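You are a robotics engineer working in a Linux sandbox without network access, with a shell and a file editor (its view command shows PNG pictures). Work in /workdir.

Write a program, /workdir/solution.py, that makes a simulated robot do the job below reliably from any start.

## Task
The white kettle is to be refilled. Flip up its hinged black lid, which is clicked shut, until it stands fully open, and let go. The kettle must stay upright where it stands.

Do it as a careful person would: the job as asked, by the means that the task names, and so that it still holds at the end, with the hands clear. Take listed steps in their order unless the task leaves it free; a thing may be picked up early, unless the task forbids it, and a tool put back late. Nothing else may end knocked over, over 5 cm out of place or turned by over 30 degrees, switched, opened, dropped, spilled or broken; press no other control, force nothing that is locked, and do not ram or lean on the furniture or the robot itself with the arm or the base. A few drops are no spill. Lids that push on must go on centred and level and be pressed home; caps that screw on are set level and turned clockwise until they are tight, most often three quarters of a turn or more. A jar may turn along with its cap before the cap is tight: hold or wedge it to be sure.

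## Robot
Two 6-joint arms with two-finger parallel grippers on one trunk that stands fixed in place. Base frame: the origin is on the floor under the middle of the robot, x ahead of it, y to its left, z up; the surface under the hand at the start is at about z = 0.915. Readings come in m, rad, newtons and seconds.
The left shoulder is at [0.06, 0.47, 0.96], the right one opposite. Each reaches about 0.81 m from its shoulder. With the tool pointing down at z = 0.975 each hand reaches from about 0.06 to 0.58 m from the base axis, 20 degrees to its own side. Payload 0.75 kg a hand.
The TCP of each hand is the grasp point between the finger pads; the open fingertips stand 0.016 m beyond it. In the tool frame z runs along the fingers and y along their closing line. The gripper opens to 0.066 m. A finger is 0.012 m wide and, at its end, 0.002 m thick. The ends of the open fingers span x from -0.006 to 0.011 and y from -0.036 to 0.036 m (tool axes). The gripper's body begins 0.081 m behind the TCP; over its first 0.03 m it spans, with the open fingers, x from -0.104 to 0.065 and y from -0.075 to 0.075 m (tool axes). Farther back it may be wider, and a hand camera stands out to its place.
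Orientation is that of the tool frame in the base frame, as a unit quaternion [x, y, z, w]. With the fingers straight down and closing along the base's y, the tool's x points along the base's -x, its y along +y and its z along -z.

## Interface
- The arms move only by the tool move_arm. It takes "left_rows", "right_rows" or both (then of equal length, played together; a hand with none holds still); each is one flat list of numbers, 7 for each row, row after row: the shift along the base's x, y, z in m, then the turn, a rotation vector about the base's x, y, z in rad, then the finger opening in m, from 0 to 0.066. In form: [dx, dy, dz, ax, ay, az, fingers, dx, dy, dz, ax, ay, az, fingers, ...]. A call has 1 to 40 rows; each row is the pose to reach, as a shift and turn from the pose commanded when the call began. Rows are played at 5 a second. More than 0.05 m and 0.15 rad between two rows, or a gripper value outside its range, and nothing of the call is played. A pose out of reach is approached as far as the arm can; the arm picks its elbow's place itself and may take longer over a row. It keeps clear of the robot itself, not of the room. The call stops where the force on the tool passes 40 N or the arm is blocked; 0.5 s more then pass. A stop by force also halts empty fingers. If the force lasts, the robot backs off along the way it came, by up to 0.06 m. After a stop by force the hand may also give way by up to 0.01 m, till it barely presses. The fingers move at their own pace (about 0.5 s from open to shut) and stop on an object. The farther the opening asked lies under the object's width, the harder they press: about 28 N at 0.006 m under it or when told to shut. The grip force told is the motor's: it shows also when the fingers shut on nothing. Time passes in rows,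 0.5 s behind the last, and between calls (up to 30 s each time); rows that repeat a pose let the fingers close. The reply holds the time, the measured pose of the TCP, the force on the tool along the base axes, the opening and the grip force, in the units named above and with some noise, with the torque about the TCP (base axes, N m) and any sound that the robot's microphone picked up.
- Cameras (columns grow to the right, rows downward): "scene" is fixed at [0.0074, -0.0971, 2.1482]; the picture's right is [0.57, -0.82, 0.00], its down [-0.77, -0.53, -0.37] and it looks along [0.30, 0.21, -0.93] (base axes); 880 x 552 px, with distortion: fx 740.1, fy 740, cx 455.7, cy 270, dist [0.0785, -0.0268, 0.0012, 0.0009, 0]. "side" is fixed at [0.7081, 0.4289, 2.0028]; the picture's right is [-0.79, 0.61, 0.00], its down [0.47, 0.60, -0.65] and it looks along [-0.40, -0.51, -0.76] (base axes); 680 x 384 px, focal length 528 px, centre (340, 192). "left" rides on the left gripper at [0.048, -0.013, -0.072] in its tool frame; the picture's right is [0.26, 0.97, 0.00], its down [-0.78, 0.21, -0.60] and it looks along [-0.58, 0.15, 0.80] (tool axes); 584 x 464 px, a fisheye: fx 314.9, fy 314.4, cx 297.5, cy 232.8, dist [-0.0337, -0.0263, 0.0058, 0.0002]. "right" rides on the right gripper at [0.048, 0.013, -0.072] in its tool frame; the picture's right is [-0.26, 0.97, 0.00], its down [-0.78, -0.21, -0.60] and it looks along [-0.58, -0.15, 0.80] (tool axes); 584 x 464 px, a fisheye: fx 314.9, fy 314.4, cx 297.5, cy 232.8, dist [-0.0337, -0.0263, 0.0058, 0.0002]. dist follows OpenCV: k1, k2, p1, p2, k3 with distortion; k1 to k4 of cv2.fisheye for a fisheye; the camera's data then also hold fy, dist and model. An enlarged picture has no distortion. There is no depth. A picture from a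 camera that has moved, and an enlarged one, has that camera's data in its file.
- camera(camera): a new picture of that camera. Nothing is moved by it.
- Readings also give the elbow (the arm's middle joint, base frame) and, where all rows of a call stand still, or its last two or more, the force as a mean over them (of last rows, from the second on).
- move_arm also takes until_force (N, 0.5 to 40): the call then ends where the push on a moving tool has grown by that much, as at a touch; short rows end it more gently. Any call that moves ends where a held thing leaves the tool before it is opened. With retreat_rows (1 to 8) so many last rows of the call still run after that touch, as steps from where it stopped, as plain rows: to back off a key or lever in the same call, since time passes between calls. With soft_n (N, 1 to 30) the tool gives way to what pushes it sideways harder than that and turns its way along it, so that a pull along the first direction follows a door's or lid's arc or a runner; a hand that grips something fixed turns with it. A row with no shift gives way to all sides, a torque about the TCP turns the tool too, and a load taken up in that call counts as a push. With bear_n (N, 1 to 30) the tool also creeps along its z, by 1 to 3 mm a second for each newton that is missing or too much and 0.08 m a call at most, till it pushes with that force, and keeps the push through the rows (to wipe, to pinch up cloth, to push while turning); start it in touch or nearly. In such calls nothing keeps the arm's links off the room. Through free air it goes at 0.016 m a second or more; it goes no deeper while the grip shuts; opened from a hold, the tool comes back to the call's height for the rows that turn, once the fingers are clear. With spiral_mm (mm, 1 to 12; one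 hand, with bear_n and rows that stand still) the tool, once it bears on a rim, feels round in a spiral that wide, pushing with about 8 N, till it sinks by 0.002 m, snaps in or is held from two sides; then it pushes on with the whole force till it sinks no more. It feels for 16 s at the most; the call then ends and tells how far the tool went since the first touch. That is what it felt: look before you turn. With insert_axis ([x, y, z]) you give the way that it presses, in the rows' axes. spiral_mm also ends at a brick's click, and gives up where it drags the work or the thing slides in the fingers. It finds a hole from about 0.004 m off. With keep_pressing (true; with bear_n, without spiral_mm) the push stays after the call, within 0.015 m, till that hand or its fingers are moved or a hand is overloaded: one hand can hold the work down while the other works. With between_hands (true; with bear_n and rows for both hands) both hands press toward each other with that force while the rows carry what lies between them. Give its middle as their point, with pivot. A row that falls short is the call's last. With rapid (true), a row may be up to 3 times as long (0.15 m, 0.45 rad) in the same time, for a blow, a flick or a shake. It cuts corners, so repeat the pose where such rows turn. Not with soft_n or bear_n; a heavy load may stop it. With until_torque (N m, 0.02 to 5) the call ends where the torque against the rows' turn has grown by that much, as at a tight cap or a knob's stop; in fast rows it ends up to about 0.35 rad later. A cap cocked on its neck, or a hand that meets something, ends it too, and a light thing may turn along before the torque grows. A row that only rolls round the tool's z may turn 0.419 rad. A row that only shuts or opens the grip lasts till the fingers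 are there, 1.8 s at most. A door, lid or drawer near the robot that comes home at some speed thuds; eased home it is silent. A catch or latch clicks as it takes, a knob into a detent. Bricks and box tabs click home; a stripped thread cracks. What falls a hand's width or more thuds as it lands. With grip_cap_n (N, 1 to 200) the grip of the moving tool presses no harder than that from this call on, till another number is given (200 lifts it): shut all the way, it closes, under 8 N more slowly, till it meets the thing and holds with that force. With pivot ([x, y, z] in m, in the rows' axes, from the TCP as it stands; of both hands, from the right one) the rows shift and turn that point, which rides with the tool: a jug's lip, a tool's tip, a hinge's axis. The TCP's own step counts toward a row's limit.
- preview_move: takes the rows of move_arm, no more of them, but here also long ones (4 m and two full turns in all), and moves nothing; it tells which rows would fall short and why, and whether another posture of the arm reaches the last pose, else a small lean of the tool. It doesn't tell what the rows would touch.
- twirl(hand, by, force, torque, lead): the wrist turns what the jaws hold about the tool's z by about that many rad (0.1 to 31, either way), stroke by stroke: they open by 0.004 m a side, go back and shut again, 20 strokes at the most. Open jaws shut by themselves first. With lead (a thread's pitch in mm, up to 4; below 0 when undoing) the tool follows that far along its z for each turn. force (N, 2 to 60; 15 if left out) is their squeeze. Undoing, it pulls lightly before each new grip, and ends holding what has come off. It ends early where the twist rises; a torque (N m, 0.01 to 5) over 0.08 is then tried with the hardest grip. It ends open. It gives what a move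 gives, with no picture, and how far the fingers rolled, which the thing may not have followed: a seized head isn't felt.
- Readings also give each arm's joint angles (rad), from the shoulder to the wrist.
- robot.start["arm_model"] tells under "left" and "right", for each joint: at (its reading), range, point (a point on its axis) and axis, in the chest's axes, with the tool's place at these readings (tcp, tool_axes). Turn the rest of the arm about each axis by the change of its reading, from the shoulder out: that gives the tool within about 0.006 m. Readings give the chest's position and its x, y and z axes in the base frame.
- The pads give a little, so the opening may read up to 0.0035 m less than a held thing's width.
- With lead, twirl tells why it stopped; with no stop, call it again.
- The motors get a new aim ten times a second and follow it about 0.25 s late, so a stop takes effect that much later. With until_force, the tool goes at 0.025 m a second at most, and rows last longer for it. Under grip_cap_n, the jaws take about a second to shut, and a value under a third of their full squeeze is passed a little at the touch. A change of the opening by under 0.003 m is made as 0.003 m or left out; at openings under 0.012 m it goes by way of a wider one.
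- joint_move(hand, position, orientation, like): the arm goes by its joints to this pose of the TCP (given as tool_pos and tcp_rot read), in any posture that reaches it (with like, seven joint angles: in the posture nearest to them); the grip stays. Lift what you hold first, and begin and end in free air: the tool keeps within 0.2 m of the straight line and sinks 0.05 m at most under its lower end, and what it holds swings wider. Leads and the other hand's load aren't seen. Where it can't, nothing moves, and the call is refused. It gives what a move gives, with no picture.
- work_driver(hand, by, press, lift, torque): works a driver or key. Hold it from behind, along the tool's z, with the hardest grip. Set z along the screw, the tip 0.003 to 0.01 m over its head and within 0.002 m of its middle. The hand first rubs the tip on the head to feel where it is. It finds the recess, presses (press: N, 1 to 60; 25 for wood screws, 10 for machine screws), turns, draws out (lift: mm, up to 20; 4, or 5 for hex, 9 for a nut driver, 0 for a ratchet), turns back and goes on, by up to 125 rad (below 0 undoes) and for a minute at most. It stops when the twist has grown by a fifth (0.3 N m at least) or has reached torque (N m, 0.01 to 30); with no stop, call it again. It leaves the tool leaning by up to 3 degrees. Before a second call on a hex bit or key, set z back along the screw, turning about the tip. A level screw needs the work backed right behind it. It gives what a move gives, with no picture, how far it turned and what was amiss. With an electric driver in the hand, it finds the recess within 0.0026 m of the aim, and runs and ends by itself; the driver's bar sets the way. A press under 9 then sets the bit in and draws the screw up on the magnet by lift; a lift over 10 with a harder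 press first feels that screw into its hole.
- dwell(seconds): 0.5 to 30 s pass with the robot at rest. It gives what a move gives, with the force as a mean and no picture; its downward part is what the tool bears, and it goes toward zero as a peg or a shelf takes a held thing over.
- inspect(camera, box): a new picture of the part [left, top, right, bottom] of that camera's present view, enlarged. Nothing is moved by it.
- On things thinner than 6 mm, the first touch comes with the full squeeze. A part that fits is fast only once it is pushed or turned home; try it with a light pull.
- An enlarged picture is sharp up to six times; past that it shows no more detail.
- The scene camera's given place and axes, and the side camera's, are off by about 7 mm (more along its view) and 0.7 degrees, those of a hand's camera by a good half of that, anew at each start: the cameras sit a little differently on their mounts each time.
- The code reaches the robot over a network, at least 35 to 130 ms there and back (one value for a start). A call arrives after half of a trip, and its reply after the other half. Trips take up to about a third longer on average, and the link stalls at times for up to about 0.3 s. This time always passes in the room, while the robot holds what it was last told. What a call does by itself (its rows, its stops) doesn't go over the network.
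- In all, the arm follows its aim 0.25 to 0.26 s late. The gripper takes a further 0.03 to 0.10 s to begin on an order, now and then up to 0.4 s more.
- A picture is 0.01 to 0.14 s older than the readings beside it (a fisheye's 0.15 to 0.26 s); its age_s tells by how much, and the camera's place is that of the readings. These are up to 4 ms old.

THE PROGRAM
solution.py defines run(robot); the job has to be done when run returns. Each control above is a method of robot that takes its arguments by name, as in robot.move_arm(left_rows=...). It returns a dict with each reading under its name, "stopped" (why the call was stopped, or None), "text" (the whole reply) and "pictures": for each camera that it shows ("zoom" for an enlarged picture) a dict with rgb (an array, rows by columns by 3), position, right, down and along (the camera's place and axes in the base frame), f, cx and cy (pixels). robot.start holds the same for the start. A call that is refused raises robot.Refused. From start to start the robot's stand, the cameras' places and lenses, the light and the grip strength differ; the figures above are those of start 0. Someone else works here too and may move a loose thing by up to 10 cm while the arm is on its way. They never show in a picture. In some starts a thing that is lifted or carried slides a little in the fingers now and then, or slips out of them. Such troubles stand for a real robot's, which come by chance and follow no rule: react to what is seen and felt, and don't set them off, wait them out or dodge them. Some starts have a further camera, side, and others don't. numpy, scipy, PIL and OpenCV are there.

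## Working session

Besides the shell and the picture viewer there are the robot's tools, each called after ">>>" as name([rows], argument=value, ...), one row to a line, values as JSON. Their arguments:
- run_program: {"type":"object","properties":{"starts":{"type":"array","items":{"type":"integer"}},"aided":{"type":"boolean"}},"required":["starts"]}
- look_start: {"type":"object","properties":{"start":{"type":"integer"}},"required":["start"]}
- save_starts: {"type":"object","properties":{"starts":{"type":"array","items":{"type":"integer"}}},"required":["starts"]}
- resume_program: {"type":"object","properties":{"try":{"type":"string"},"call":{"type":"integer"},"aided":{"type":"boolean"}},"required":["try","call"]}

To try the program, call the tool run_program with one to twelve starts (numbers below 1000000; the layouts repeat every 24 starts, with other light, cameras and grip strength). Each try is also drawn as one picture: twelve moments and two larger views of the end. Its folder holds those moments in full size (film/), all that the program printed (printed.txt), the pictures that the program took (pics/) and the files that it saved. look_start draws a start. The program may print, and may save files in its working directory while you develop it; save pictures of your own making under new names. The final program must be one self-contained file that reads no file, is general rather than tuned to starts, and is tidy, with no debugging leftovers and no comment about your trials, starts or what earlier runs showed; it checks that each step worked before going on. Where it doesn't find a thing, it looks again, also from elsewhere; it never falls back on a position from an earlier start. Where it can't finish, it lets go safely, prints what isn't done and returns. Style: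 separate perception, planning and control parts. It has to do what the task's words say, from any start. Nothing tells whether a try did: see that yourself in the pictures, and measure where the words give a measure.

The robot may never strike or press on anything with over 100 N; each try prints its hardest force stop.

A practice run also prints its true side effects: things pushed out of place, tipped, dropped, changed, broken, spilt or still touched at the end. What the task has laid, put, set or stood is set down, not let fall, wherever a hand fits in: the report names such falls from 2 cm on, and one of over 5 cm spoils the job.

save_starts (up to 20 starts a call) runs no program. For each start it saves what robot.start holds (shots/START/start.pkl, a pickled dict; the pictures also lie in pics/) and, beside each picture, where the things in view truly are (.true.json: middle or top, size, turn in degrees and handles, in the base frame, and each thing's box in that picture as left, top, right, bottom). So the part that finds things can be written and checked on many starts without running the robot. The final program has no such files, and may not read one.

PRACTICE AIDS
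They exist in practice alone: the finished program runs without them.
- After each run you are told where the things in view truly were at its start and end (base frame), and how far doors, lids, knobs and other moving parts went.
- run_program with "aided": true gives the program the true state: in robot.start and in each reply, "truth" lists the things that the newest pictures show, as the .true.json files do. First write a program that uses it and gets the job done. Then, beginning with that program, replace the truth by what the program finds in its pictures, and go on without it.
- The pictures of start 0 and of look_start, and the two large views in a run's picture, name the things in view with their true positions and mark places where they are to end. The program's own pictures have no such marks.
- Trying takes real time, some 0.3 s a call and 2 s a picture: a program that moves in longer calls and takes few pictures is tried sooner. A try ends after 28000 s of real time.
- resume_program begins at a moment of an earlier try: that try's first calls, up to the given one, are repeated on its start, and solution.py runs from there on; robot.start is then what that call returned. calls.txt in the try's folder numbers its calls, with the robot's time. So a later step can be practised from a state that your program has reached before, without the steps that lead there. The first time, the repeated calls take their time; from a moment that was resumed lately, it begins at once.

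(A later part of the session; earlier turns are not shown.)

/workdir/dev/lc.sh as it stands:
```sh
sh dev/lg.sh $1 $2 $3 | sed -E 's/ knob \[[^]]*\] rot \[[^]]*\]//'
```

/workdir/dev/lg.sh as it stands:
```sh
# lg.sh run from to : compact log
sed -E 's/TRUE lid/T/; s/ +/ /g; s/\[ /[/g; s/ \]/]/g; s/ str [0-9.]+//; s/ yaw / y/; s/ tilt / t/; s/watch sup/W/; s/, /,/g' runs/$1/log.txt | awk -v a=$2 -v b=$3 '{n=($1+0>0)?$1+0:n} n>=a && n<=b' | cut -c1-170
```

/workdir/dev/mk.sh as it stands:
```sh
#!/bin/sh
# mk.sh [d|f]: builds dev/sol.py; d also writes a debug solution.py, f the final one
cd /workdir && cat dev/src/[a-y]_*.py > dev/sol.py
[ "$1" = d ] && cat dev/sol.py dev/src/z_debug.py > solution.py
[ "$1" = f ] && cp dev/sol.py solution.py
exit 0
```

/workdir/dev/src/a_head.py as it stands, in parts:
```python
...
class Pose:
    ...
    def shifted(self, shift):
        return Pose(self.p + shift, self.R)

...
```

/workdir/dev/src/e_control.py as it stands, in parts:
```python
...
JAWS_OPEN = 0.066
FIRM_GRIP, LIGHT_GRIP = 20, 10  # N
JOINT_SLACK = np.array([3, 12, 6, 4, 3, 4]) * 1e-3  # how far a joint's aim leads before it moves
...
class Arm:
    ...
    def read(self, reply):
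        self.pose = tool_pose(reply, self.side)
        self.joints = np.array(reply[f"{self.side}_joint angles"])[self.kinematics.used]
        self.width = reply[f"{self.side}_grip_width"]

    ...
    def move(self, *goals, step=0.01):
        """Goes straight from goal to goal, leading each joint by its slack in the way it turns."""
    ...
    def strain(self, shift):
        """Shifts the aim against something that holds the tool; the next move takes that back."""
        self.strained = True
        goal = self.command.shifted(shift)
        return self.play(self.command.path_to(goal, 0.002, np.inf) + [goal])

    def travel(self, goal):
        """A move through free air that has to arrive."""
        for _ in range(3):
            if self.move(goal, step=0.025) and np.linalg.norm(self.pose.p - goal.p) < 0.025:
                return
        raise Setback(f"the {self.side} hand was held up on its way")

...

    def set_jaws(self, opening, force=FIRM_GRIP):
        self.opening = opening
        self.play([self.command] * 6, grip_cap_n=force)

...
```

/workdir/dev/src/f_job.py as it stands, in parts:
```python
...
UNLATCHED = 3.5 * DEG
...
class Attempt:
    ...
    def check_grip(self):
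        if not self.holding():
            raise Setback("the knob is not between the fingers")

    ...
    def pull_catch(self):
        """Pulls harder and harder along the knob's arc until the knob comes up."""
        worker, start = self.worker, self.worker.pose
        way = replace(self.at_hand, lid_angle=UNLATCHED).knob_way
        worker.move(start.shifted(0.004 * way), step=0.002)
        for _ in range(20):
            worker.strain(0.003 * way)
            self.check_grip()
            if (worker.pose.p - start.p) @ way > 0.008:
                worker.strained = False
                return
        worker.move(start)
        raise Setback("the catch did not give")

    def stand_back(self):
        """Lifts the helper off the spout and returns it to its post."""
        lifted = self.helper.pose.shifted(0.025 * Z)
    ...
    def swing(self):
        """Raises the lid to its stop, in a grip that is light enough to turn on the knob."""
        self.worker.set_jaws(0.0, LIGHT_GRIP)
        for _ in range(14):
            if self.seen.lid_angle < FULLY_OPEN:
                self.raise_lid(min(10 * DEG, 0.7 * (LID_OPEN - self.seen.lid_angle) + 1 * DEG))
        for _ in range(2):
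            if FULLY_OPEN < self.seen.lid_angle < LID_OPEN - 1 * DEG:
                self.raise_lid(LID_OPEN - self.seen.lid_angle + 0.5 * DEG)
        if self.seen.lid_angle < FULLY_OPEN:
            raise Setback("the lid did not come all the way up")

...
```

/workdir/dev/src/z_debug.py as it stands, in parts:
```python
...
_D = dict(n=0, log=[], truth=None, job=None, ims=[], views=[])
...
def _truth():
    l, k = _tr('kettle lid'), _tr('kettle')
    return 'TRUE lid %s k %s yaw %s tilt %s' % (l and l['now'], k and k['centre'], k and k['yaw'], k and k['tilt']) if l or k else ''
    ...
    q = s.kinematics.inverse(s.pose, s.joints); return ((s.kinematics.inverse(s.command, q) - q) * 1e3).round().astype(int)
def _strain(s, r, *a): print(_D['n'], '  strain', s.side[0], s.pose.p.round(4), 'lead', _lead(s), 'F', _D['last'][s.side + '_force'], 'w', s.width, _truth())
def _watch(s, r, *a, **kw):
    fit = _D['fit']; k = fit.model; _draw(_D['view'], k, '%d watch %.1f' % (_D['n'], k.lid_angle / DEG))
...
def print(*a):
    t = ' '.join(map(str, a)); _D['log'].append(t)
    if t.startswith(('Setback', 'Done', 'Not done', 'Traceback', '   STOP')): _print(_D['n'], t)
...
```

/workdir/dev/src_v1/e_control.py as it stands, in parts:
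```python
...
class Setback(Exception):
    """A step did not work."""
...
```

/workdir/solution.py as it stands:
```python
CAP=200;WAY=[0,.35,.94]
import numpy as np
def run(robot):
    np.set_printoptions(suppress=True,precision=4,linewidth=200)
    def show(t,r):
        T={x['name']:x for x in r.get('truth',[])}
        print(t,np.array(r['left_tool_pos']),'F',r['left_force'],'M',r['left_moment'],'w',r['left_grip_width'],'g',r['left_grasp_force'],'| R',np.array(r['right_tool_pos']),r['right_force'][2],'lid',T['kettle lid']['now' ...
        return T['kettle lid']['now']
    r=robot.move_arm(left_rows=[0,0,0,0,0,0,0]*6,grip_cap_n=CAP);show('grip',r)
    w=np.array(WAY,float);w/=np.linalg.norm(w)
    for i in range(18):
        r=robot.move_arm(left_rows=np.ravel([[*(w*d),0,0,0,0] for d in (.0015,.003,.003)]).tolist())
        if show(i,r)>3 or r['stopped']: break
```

```bash
cd /workdir/dev/src; cat > ../sub.py <<'E'
def sub(f,a,b):
    f='/workdir/dev/src/'+f
    s=open(f).read(); assert s.count(a)==1,(f,a,s.count(a)); open(f,'w').write(s.replace(a,b))
E
cd ..; python3 - <<'E'
from sub import sub
sub('e_control.py','FIRM_GRIP, LIGHT_GRIP = 20, 10  # N','LIGHT_GRIP, FULL_GRIP = 10, 200  # caps on the squeeze, in newtons')
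sub('e_control.py','force=FIRM_GRIP','force=LIGHT_GRIP')
sub('f_job.py','''        worker, start = self.worker, self.worker.pose
        way = replace(self.at_hand, lid_angle=UNLATCHED).knob_way
        worker.move(start.shifted(0.004 * way), step=0.002)
        for _ in range(20):
            worker.strain(0.003 * way)
            self.check_grip()
            if (worker.pose.p - start.p) @ way > 0.008:
                worker.strained = False
                return
        worker.move(start)
        raise Setback("the catch did not give")
''','''        worker, start = self.worker, self.worker.pose
        way = replace(self.at_hand, lid_angle=UNLATCHED).knob_way
        worker.set_jaws(0.0, FULL_GRIP)
        worker.move(start.shifted(0.004 * way), step=0.002)
        try:
            for _ in range(20):
                worker.strain(0.003 * way)
                self.check_grip()
                if (worker.pose.p - start.p) @ way > 0.008:
                    return
            raise Setback("the catch did not give")
        finally:
            worker.relax()
''')
sub('e_control.py','''    def travel(self, goal):''','''    def relax(self):
        """Takes back the strain and stays where the tool has got to."""
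        self.move(self.pose)

    def travel(self, goal):''')
sub('e_control.py','''"""Shifts the aim against something that holds the tool; the next move takes that back."""''','''"""Shifts the aim against something that holds the tool, until the next move."""''')
sub('z_debug.py',"'w', s.width, _truth())\ndef _watch","'w', s.width, 'g', _D['last'][s.side + '_grasp_force'], _truth())\ndef _watch")
E
cd /workdir; sh dev/mk.sh d
```

```text
(no output)
```

>>> run_program(starts=[48,0], aided=true)

```text
start 48: the program ran to its end; ended at 135 s after 76 calls; force stops 0; side effects: none; picture: runs/032_start48/film.png
truly, at the start (base frame, m): kettle lid middle [0.439, -0.067, 1.114], turned to -0.0 degrees (shut 0.0, open 82.0); slice of bread middle [0.371, 0.45, 0.922]; cereal dispenser knob middle [0.551, -0.35, 1.067], turned to -0.0 degrees (shut 0.0, open 360.0); slice of bread middle [0.371, 0.31, 0.922]; toaster cancel button middle [0.525, 0.48, 0.953], slid to -0.0 (shut 0.0, open 0.002); toaster browning dial middle [0.521, 0.42, 0.953], turned to 100.0 degrees (shut 0.0, open 250.0); dispenser tap middle [0.555, -0.7, 1.114], turned to 0.0 degrees (shut 0.0, open 50.0); toaster lever middle [0.631, 0.45, 1.041], slid to -0.0 (shut 0.0, open 0.076); cereal dispenser middle [0.64, -0.35, 1.1], turned -90.0 degrees; toaster middle [0.662, 0.45, 1.01], turned -90.0 degrees; iced tea dispenser middle [0.658, -0.7, 1.079], turned -90.0 degrees; breakfast drawers top drawer middle [0.491, -0.451, 0.754], slid to 0.0 (shut 0.0, open 0.42)
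truly, at the end (base frame, m): kettle lid middle [0.441, -0.011, 1.171], turned to 81.8 degrees (shut 0.0, open 82.0); slice of bread middle [0.371, 0.45, 0.922]; cereal dispenser knob middle [0.551, -0.35, 1.067], turned to -0.0 degrees (shut 0.0, open 360.0); slice of bread middle [0.371, 0.31, 0.922]; toaster cancel button middle [0.525, 0.48, 0.953], slid to -0.0 (shut 0.0, open 0.002); toaster browning dial middle [0.521, 0.42, 0.953], turned to 100.0 degrees (shut 0.0, open 250.0); dispenser tap middle [0.555, -0.7, 1.114], turned to 0.0 degrees (shut 0.0, open 50.0); toaster lever middle [0.631, 0.45, 1.041], slid to -0.0 (shut 0.0, open 0.076); cereal dispenser middle [0.64, -0.35, 1.1], turned -90.0 degrees; toaster middle [0.662, 0.45, 1.01], turned -90.0 degrees; iced tea dispenser middle [0.658, -0.7, 1.079], turned -90.0 degrees
truly, parts that move: kettle lid turns from 0 (shut) to 82 (open) degrees: -0 at the start, -0 to 81.8 on the way, 81.8 at the end; cereal dispenser knob turns from 0 (shut) to 360 (open) degrees: -0 at the start, -0 to -0 on the way, -0 at the end; toaster cancel button slides from 0 (shut) to 2 (open) mm: -0 at the start, -0 to -0 on the way, -0 at the end; toaster browning dial turns from 0 (shut) to 250 (open) degrees: 100 at the start, 100 to 100 on the way, 100 at the end; dispenser tap turns from 0 (shut) to 50 (open) degrees: 0 at the start, 0 to 0 on the way, 0 at the end; toaster lever slides from 0 (shut) to 76 (open) mm: -0 at the start, -0 to -0 on the way, -0 at the end; breakfast drawers top drawer slides from 0 (shut) to 420 (open) mm: 0 at the start, 0 to 0 on the way, 0 at the end; kettle switch turns from 0 (shut) to 14 (open) degrees: -0 at the start, -0 to -0 on the way, 0 at the end
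76 Done: the lid stands fully open, the kettle is upright and the hands are clear.

start 0: the program ran to its end; ended at 141 s after 79 calls; force stops 0; side effects: none; picture: runs/032_start0/film.png
truly, at the start (base frame, m): kettle lid middle [0.439, -0.067, 1.114], turned to -0.0 degrees (shut 0.0, open 82.0); slice of bread middle [0.371, 0.45, 0.922]; cereal dispenser knob middle [0.551, -0.35, 1.067], turned to -0.0 degrees (shut 0.0, open 360.0); slice of bread middle [0.371, 0.31, 0.922]; toaster cancel button middle [0.525, 0.48, 0.953], slid to -0.0 (shut 0.0, open 0.002); toaster browning dial middle [0.521, 0.42, 0.953], turned to 100.0 degrees (shut 0.0, open 250.0); toaster lever middle [0.631, 0.45, 1.041], slid to -0.0 (shut 0.0, open 0.076); cereal dispenser middle [0.64, -0.35, 1.1], turned -90.0 degrees; toaster middle [0.662, 0.45, 1.01], turned -90.0 degrees; iced tea dispenser middle [0.658, -0.7, 1.079], turned -90.0 degrees; breakfast drawers top drawer middle [0.491, -0.451, 0.754], slid to 0.0 (shut 0.0, open 0.42)
truly, at the end (base frame, m): kettle lid middle [0.441, -0.013, 1.171], turned to 82.0 degrees (shut 0.0, open 82.0); slice of bread middle [0.371, 0.45, 0.922]; cereal dispenser knob middle [0.551, -0.35, 1.067], turned to -0.0 degrees (shut 0.0, open 360.0); slice of bread middle [0.371, 0.31, 0.922]; toaster cancel button middle [0.525, 0.48, 0.953], slid to -0.0 (shut 0.0, open 0.002); toaster browning dial middle [0.521, 0.42, 0.953], turned to 100.0 degrees (shut 0.0, open 250.0); toaster lever middle [0.631, 0.45, 1.041], slid to -0.0 (shut 0.0, open 0.076); cereal dispenser middle [0.64, -0.35, 1.1], turned -90.0 degrees; toaster middle [0.662, 0.45, 1.01], turned -90.0 degrees; iced tea dispenser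 middle [0.658, -0.7, 1.079], turned -90.0 degrees
truly, parts that move: kettle lid turns from 0 (shut) to 82 (open) degrees: -0 at the start, -0 to 82 on the way, 82 at the end; cereal dispenser knob turns from 0 (shut) to 360 (open) degrees: -0 at the start, -0 to -0 on the way, -0 at the end; toaster cancel button slides from 0 (shut) to 2 (open) mm: -0 at the start, -0 to -0 on the way, -0 at the end; toaster browning dial turns from 0 (shut) to 250 (open) degrees: 100 at the start, 100 to 100 on the way, 100 at the end; toaster lever slides from 0 (shut) to 76 (open) mm: -0 at the start, -0 to -0 on the way, -0 at the end; breakfast drawers top drawer slides from 0 (shut) to 420 (open) mm: 0 at the start, 0 to 0 on the way, 0 at the end; kettle switch turns from 0 (shut) to 14 (open) degrees: -0 at the start, -0 to -0 on the way, 0 at the end
79 Done: the lid stands fully open, the kettle is upright and the hands are clear.
```

```bash
cd /workdir; sh dev/lc.sh 032_start48 22 90 | cut -c1-170; sh dev/lc.sh 032_start0 36 62 | cut -c1-170
```

```text
24 track l sup 0.69 knob 0.71 lid -0.7 in tool [-0.1 0.7 8.] T -0.0 k [0.44,-0.039,1.013] y90.0 t0
26 move r err [2. -3.9 -1.2] [0.4 -0.4 -0.2] lead [-4 5 -22 -15 8 12] F 16 w 0.0 g 15.9 
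27 track r sup 0.60 knob 0.46 lid -0.3 in tool [-15. 52.2 108.9] T -0.0 k [0.44,-0.039,1.013] y90.0 t0
28 move r err [0.8 -0.9 -0.2] [-0.3 -0.2 -0.4] lead [1 6 -23 -6 7 6] F 16 w 0.0 g 16.5 
29 track r sup 0.65 knob 0.43 lid -0.3 in tool [-16.6 19.9 41.9] T -0.0 k [0.44,-0.039,1.013] y90.0 t0
30 move r err [0.5 0.2 -0.3] [0.2 -0.2 0.4] lead [-2 3 -23 -15 9 19] F 16 w 0.0 g 16.0 
31 track r sup 0.66 knob 0.43 lid -0.3 in tool [-16.6 23.3 40.6] T -0.0 k [0.44,-0.039,1.013] y90.0 t0
32 move r err [1.2 0.6 5.4] [0.6 -0.1 -0.4] lead [-2 5 -1 -16 6 8] F 7 w 0.0 g 15.8 
33 strain r [0.4398 -0.1256 1.1183] lead [-4 15 10 -27 3 9] F [10.6,5.8,18.2] w 0.0 g 16.5 T -0.0 k [0.44,-0.039,1.013] y90.0 t0
HOLD at [0.2 2.3 4.3]
35 move l err [0.2 -1.6 -3.7] [0.1 0. 0.1] lead [-9 -36 -12 12 13 -16] F 8 w 0.0228 g 26.8 
36 strain l [0.4415 -0.0696 1.1432] lead [-9 -39 -16 3 19 -8] F [3.5,-9.5,-6.0] w 0.0228 g 26.4 T 0.0 k [0.44,-0.039,1.013] y90.0 t0
37 strain l [0.4411 -0.0692 1.1433] lead [-11 -40 -20 7 21 -11] F [2.5,-8.9,-9.1] w 0.0228 g 26.4 T 0.0 k [0.44,-0.039,1.013] y90.0 t0
38 strain l [0.4406 -0.0688 1.1436] lead [-13 -44 -17 12 11 -16] F [0.2,-3.2,-11.8] w 0.0228 g 26.3 T 0.1 k [0.439,-0.038,1.013] y90.0 t0
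39 strain l [0.4403 -0.0685 1.1437] lead [-14 -45 -23 9 16 -13] F [2.7,-9.5,-9.8] w 0.0228 g 27.4 T 0.1 k [0.439,-0.038,1.013] y90.0 t0
40 strain l [0.4399 -0.0684 1.1435] lead [-14 -48 -24 2 14 -6] F [6.8,-15.9,-4.6] w 0.0228 g 26.9 T 0.1 k [0.439,-0.037,1.013] y90.0 t0
41 strain l [0.4399 -0.0682 1.1435] lead [-15 -50 -32 -2 24 -3] F [2.5,-10.6,-10.6] w 0.0228 g 27.0 T 0.1 k [0.439,-0.037,1.013] y90.0 t0
42 strain l [0.4395 -0.0679 1.1436] lead [-16 -52 -35 -4 24 2] F [2.3,-9.4,-12.9] w 0.0228 g 26.8 T 0.1 k [0.438,-0.037,1.013] y90.0 t0
43 strain l [0.439 -0.0672 1.144] lead [-16 -53 -37 -7 20 3] F [-5.2,-0.4,-18.0] w 0.0228 g 26.4 T 0.1 k [0.438,-0.036,1.013] y90.0 t0
44 strain l [0.4385 -0.0667 1.1441] lead [-18 -55 -39 -7 17 2] F [-4.2,-3.8,-19.3] w 0.0228 g 27.0 T 0.1 k [0.438,-0.036,1.013] y90.0 t0
45 strain l [0.4379 -0.0663 1.1441] lead [-19 -56 -44 -4 18 0] F [-6.8,1.5,-21.3] w 0.0228 g 26.7 T 0.2 k [0.437,-0.035,1.013] y90.0 t0
46 strain l [0.4385 -0.0649 1.1495] lead [-18 -55 -37 -7 12 -2] F [-5.1,1.0,-12.7] w 0.0232 g 28.3 T 4.5 k [0.437,-0.035,1.013] y90.0 t0
47 strain l [0.4403 -0.0617 1.1629] lead [-15 -47 -26 1 12 -11] F [-4.0,1.2,-12.4] w 0.0226 g 26.2 T 13.9 k [0.438,-0.036,1.014] y90.0 t1
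48 move l err [-0.4 -0.1 0.2] [0.1 -0. 0.1] lead [-8 -30 -9 8 5 -11] F 9 w 0.0226 g 26.2 
49 move r err [1.1 -0.6 0.9] [0.2 0.4 0.1] lead [3 -25 -3 -25 -1 23] F 17 w 0.0 g 15.8 
51 move r err [-1. 2.2 4.6] [1.2 -1.2 -0.4] lead [-7 3 -14 9 5 -9] F 15 w 0.0658 g 0.1 
52 W 0.65 lid 0.64 LID 15.3 foot [-0.9 0.7 0.1] rot [-0. -0.1 0.6] T 15.4 k [0.439,-0.038,1.013] y91.0 t0
54 move l err [-1.2 -3. -4.7] [0.2 -0.2 0.] lead [-14 -34 -2 6 11 -2] F 22 w 0.0232 g 11.5 
55 W 0.64 lid 0.64 LID 21.3 foot [-1.8 1. 0.1] rot [0. -0. 0.2] T 21.5 k [0.438,-0.038,1.013] y90.0 t0
56 move l err [-2.1 -2.3 -2.1] [-0.2 0.6 -0.3] lead [-17 -38 -4 -6 15 0] F 24 w 0.0232 g 11.5 
57 W 0.63 lid 0.66 LID 28.4 foot [-1.7 0.9 0.] rot [-0.1 -0.1 0.3] T 28.7 k [0.438,-0.038,1.013] y90.0 t0
58 move l err [-2.6 -1. -0.5] [-0.2 0.1 -0.2] lead [-21 -34 -12 -18 19 9] F 21 w 0.0232 g 11.9 
59 W 0.64 lid 0.67 LID 37.4 foot [-1.3 0.8 0.2] rot [-0. -0.1 0.2] T 37.5 k [0.438,-0.038,1.013] y90.0 t0
60 move l err [-0.5 1.2 1.4] [-0. -0.2 -0.3] lead [-18 -31 -12 -21 12 16] F 20 w 0.0232 g 11.9 
61 W 0.62 lid 0.64 LID 47.2 foot [-1.4 1. 0.8] rot [-0.1 0.2 0.3] T 47.5 k [0.439,-0.038,1.013] y90.0 t0
62 move l err [-0.1 0.1 1.7] [0.2 -0.4 0.2] lead [-20 -28 -10 -9 18 11] F 20 w 0.0232 g 11.6 
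63 W 0.63 lid 0.71 LID 56.9 foot [-1.8 1.7 1.1] rot [-0.2 0.4 -0.2] T 56.6 k [0.439,-0.037,1.013] y89.0 t1
64 move l err [-0.5 1.8 1.9] [-0.3 -0.1 -0.3] lead [-16 -10 -12 -16 8 17] F 15 w 0.0232 g 12.0 
65 W 0.64 lid 0.68 LID 66.7 foot [-2.2 3.4 0.6] rot [-0.1 0. -1.3] T 67.3 k [0.439,-0.035,1.013] y88.0 t0
66 move l err [0.1 1.4 1.5] [0.2 -0.2 0.3] lead [-15 5 -14 -8 13 12] F 6 w 0.0232 g 11.1 
67 W 0.64 lid 0.68 LID 77.6 foot [-2.4 5.8 0.3] rot [0.2 -0. -3.] T 76.9 k [0.439,-0.034,1.013] y86.0 t0
68 move l err [1.9 1.6 1.7] [-0.2 -0.1 0.4] lead [-11 7 -12 -10 15 12] F 7 w 0.0232 g 11.6 
69 W 0.64 lid 0.68 LID 82.2 foot [-2.3 6.3 0.4] rot [0.1 -0.1 -3.7] T 81.7 k [0.44,-0.033,1.013] y86.0 t0
72 move l err [2.3 -1.5 -4.5] [0.7 0.5 0.3] lead [-6 -31 -9 -14 19 6] F 19 w 0.066 g 0.1 
73 W 0.65 lid 0.69 LID 81.8 foot [-2.5 6.2 0.3] rot [0.1 0.1 -3.6] T 81.8 k [0.44,-0.033,1.013] y86.0 t0
74 move l err [1.6 4.4 6.1] [-0.3 -0.5 0.9] lead [3 3 -16 -3 11 3] F 19 w 0.066 g 0.0 
75 move l err [-0.7 1.1 2.5] [0.1 -0.7 0.1] lead [0 10 -14 -1 13 -3] F 15 w 0.066 g 0.0 
76 move r err [-0.5 0.5 3.3] [0.7 -0.5 0.6] lead [-5 6 -5 -3 1 -4] F 17 w 0.0658 g 0.0 
Done: the lid stands fully open,the kettle is upright and the hands are clear.
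37 move l err [0.3 -1.5 -3.5] [-0.1 0.1 -0.3] lead [-3 -31 -18 -1 18 -3] F 9 w 0.0229 g 26.9 
38 strain l [0.4424 -0.0703 1.1443] lead [-3 -34 -17 -9 14 4] F [-2.6,0.6,-9.9] w 0.0229 g 27.1 T 0.1 k [0.44,-0.039,1.013] y90.0 t0
39 strain l [0.442 -0.07 1.1444] lead [-4 -37 -20 -14 15 9] F [-1.7,-2.1,-11.3] w 0.0229 g 27.4 T 0.1 k [0.44,-0.038,1.013] y90.0 t0
40 strain l [0.4415 -0.0698 1.1444] lead [-6 -39 -22 -10 15 6] F [0.2,-4.7,-9.9] w 0.0229 g 27.7 T 0.1 k [0.439,-0.038,1.013] y90.0 t0
41 strain l [0.441 -0.0694 1.1445] lead [-6 -41 -25 -16 14 12] F [-2.5,-0.7,-13.4] w 0.0229 g 27.7 T 0.1 k [0.439,-0.038,1.013] y90.0 t0
42 strain l [0.4407 -0.069 1.1446] lead [-8 -43 -30 -9 18 5] F [1.0,-5.3,-11.1] w 0.0229 g 27.5 T 0.1 k [0.439,-0.037,1.013] y90.0 t0
43 strain l [0.44 -0.0687 1.1446] lead [-9 -46 -30 -17 12 12] F [-3.4,0.2,-15.6] w 0.0229 g 26.9 T 0.2 k [0.438,-0.037,1.013] y90.0 t0
44 strain l [0.4398 -0.0685 1.1446] lead [-11 -48 -33 -10 15 6] F [-1.3,-4.5,-15.3] w 0.0229 g 27.2 T 0.2 k [0.438,-0.037,1.013] y90.0 t0
45 strain l [0.4401 -0.0672 1.1491] lead [-10 -47 -30 -16 13 -1] F [-3.0,-0.7,-12.2] w 0.0229 g 27.2 T 3.8 k [0.438,-0.036,1.013] y90.0 t0
46 strain l [0.4399 -0.0666 1.1515] lead [-10 -49 -28 -17 9 -4] F [-2.9,-0.8,-12.2] w 0.0229 g 27.2 T 5.3 k [0.438,-0.036,1.013] y90.0 t0
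47 move l err [0. 0.4 0.5] [-0.2 0.1 -0.5] lead [1 -24 -16 -12 9 7] F 8 w 0.0229 g 26.7 
48 move r err [1.2 1.2 0.] [0.1 0.3 -0.1] lead [-2 -28 -1 -20 3 16] F 16 w 0.0 g 19.0 
50 move r err [-0.3 -0.9 3.2] [1. -1.1 -0.3] lead [-4 8 -22 7 12 -9] F 16 w 0.0658 g 0.1 
51 W 0.66 lid 0.64 LID 5.9 foot [-2.1 1.5 0.2] rot [-0.2 -0.1 -0.5] T 6.0 k [0.438,-0.036,1.013] y89.0 t0
53 move l err [-1.2 -5.6 -13.2] [1.3 0. -0.4] lead [-8 -42 -4 8 2 2] F 24 w 0.0231 g 10.2 
54 W 0.66 lid 0.64 LID 5.6 foot [-1.8 1.8 0.] rot [-0. -0.2 -0.3] T 5.7 k [0.438,-0.037,1.013] y90.0 t0
55 move l err [-1.9 -2.7 -5.4] [-0.3 1.4 -0.5] lead [-9 -48 -20 -31 5 19] F 11 w 0.0231 g 10.4 
56 W 0.66 lid 0.64 LID 11.3 foot [-1.7 1.3 0.1] rot [-0. -0.2 0.2] T 11.5 k [0.438,-0.037,1.013] y90.0 t0
57 move l err [-2.3 -2. -1.3] [0.4 -0.2 0.2] lead [-18 -49 -8 6 8 -13] F 15 w 0.0231 g 10.7 
58 W 0.64 lid 0.63 LID 19.6 foot [-1.4 0.2 0.4] rot [0. -0.2 0.8] T 19.9 k [0.438,-0.039,1.013] y91.0 t0
59 move l err [-1.2 0.7 3.6] [-0.3 -0.4 -0.1] lead [-18 -43 -10 -3 11 -2] F 23 w 0.0231 g 10.7 
60 W 0.64 lid 0.67 LID 31.5 foot [-0.5 -0.5 0.3] rot [-0.1 -0. 1.6] T 31.8 k [0.438,-0.039,1.013] y92.0 t0
61 move l err [1.6 1. 2.7] [0.1 -0.7 -0.] lead [-15 -44 -2 3 7 2] F 21 w 0.0231 g 10.8 
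62 W 0.63 lid 0.66 LID 41.6 foot [-0.6 0.2 1.2] rot [-0.1 0.6 1.5] T 41.9 k [0.44,-0.038,1.014] y91.0 t1
```

```bash
cd /workdir/dev; python3 - <<'E'
from sub import sub
sub('f_job.py','for _ in range(14):','for _ in range(16):')
E
cat > sum.py <<'E'
import sys,re,glob
def nums(s): return [float(x) for x in re.split(r'[ ,]+',s.strip())]
for d in sorted(glob.glob('/workdir/runs/%s_*'%sys.argv[1]),key=lambda d:int(d.split('start')[1])):
    L=open(d+'/log.txt').read().split('\n')
    W=[l for l in L if ' watch ' in l]
    lids=[float(re.search(r'LID (\S+)',l).group(1)) for l in W]
    feet=[nums(re.search(r'foot \[(.*?)\]',l).group(1)) for l in W] or [[0,0,0]]
    rots=[nums(re.search(r' rot \[(.*?)\]',l).group(1)) for l in W] or [[0,0,0]]
    sup=[float(re.search(r'sup (\S+)',l).group(1)) for l in L if ' sup ' in l and 'fingers' not in l]
    fs=[float(re.search(r'sup (\S+)',l).group(1)) for l in L if 'find_fingers' in l]
    S=[l for l in L if ' strain l' in l]
    print(d.split('start')[1],*[re.sub(r'[ .]+',' ',l[5:l.index(']')+1]) for l in L if l.startswith('plan')],'str',len(S),'Fz',min([nums(re.search(r'F \[(.*?)\]',l)[1])[2] for l in S] or [0]),'g',S and re.search(r' g (\S+)',S[-1])[1],
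      *[re.sub(' +',' ',l[8:]) for l in L if l.startswith('HOLD')],'trk',sum(' track l' in l for l in L),sum(' track r' in l for l in L),'sup',min(sup),fs,'lid',lids[1:2],len(lids),lids[-2:],'foot',feet[-1],'yaw',rots[-1][2],'maxz',max(f[2] for f in feet),'tilt',max(max(abs(r[0]),abs(r[1])) for r in rots))
    for l in L:
        if l.startswith(('Setback','Not','Trace','   STOP')): print('     ',l[:160])
E
cd ..; sh dev/mk.sh d; python3 dev/sum.py 032
```

```text
0 left [-54 22 80 ] str 9 Fz -15.6 g 27.2 [0.1 1.9 4. ] trk 5 3 sup 0.61 [0.69, 0.67] lid [5.9] 13 [81.7, 81.3] foot [-0.4, 4.5, 0.2] yaw -1.6 maxz 1.2 tilt 0.6
48 left [-54 22 80 ] str 12 Fz -21.3 g 26.2 [0.2 2.3 4.3] trk 5 3 sup 0.6 [0.67, 0.66] lid [15.3] 11 [82.2, 81.8] foot [-2.5, 6.2, 0.3] yaw -3.6 maxz 1.1 tilt 0.4
```

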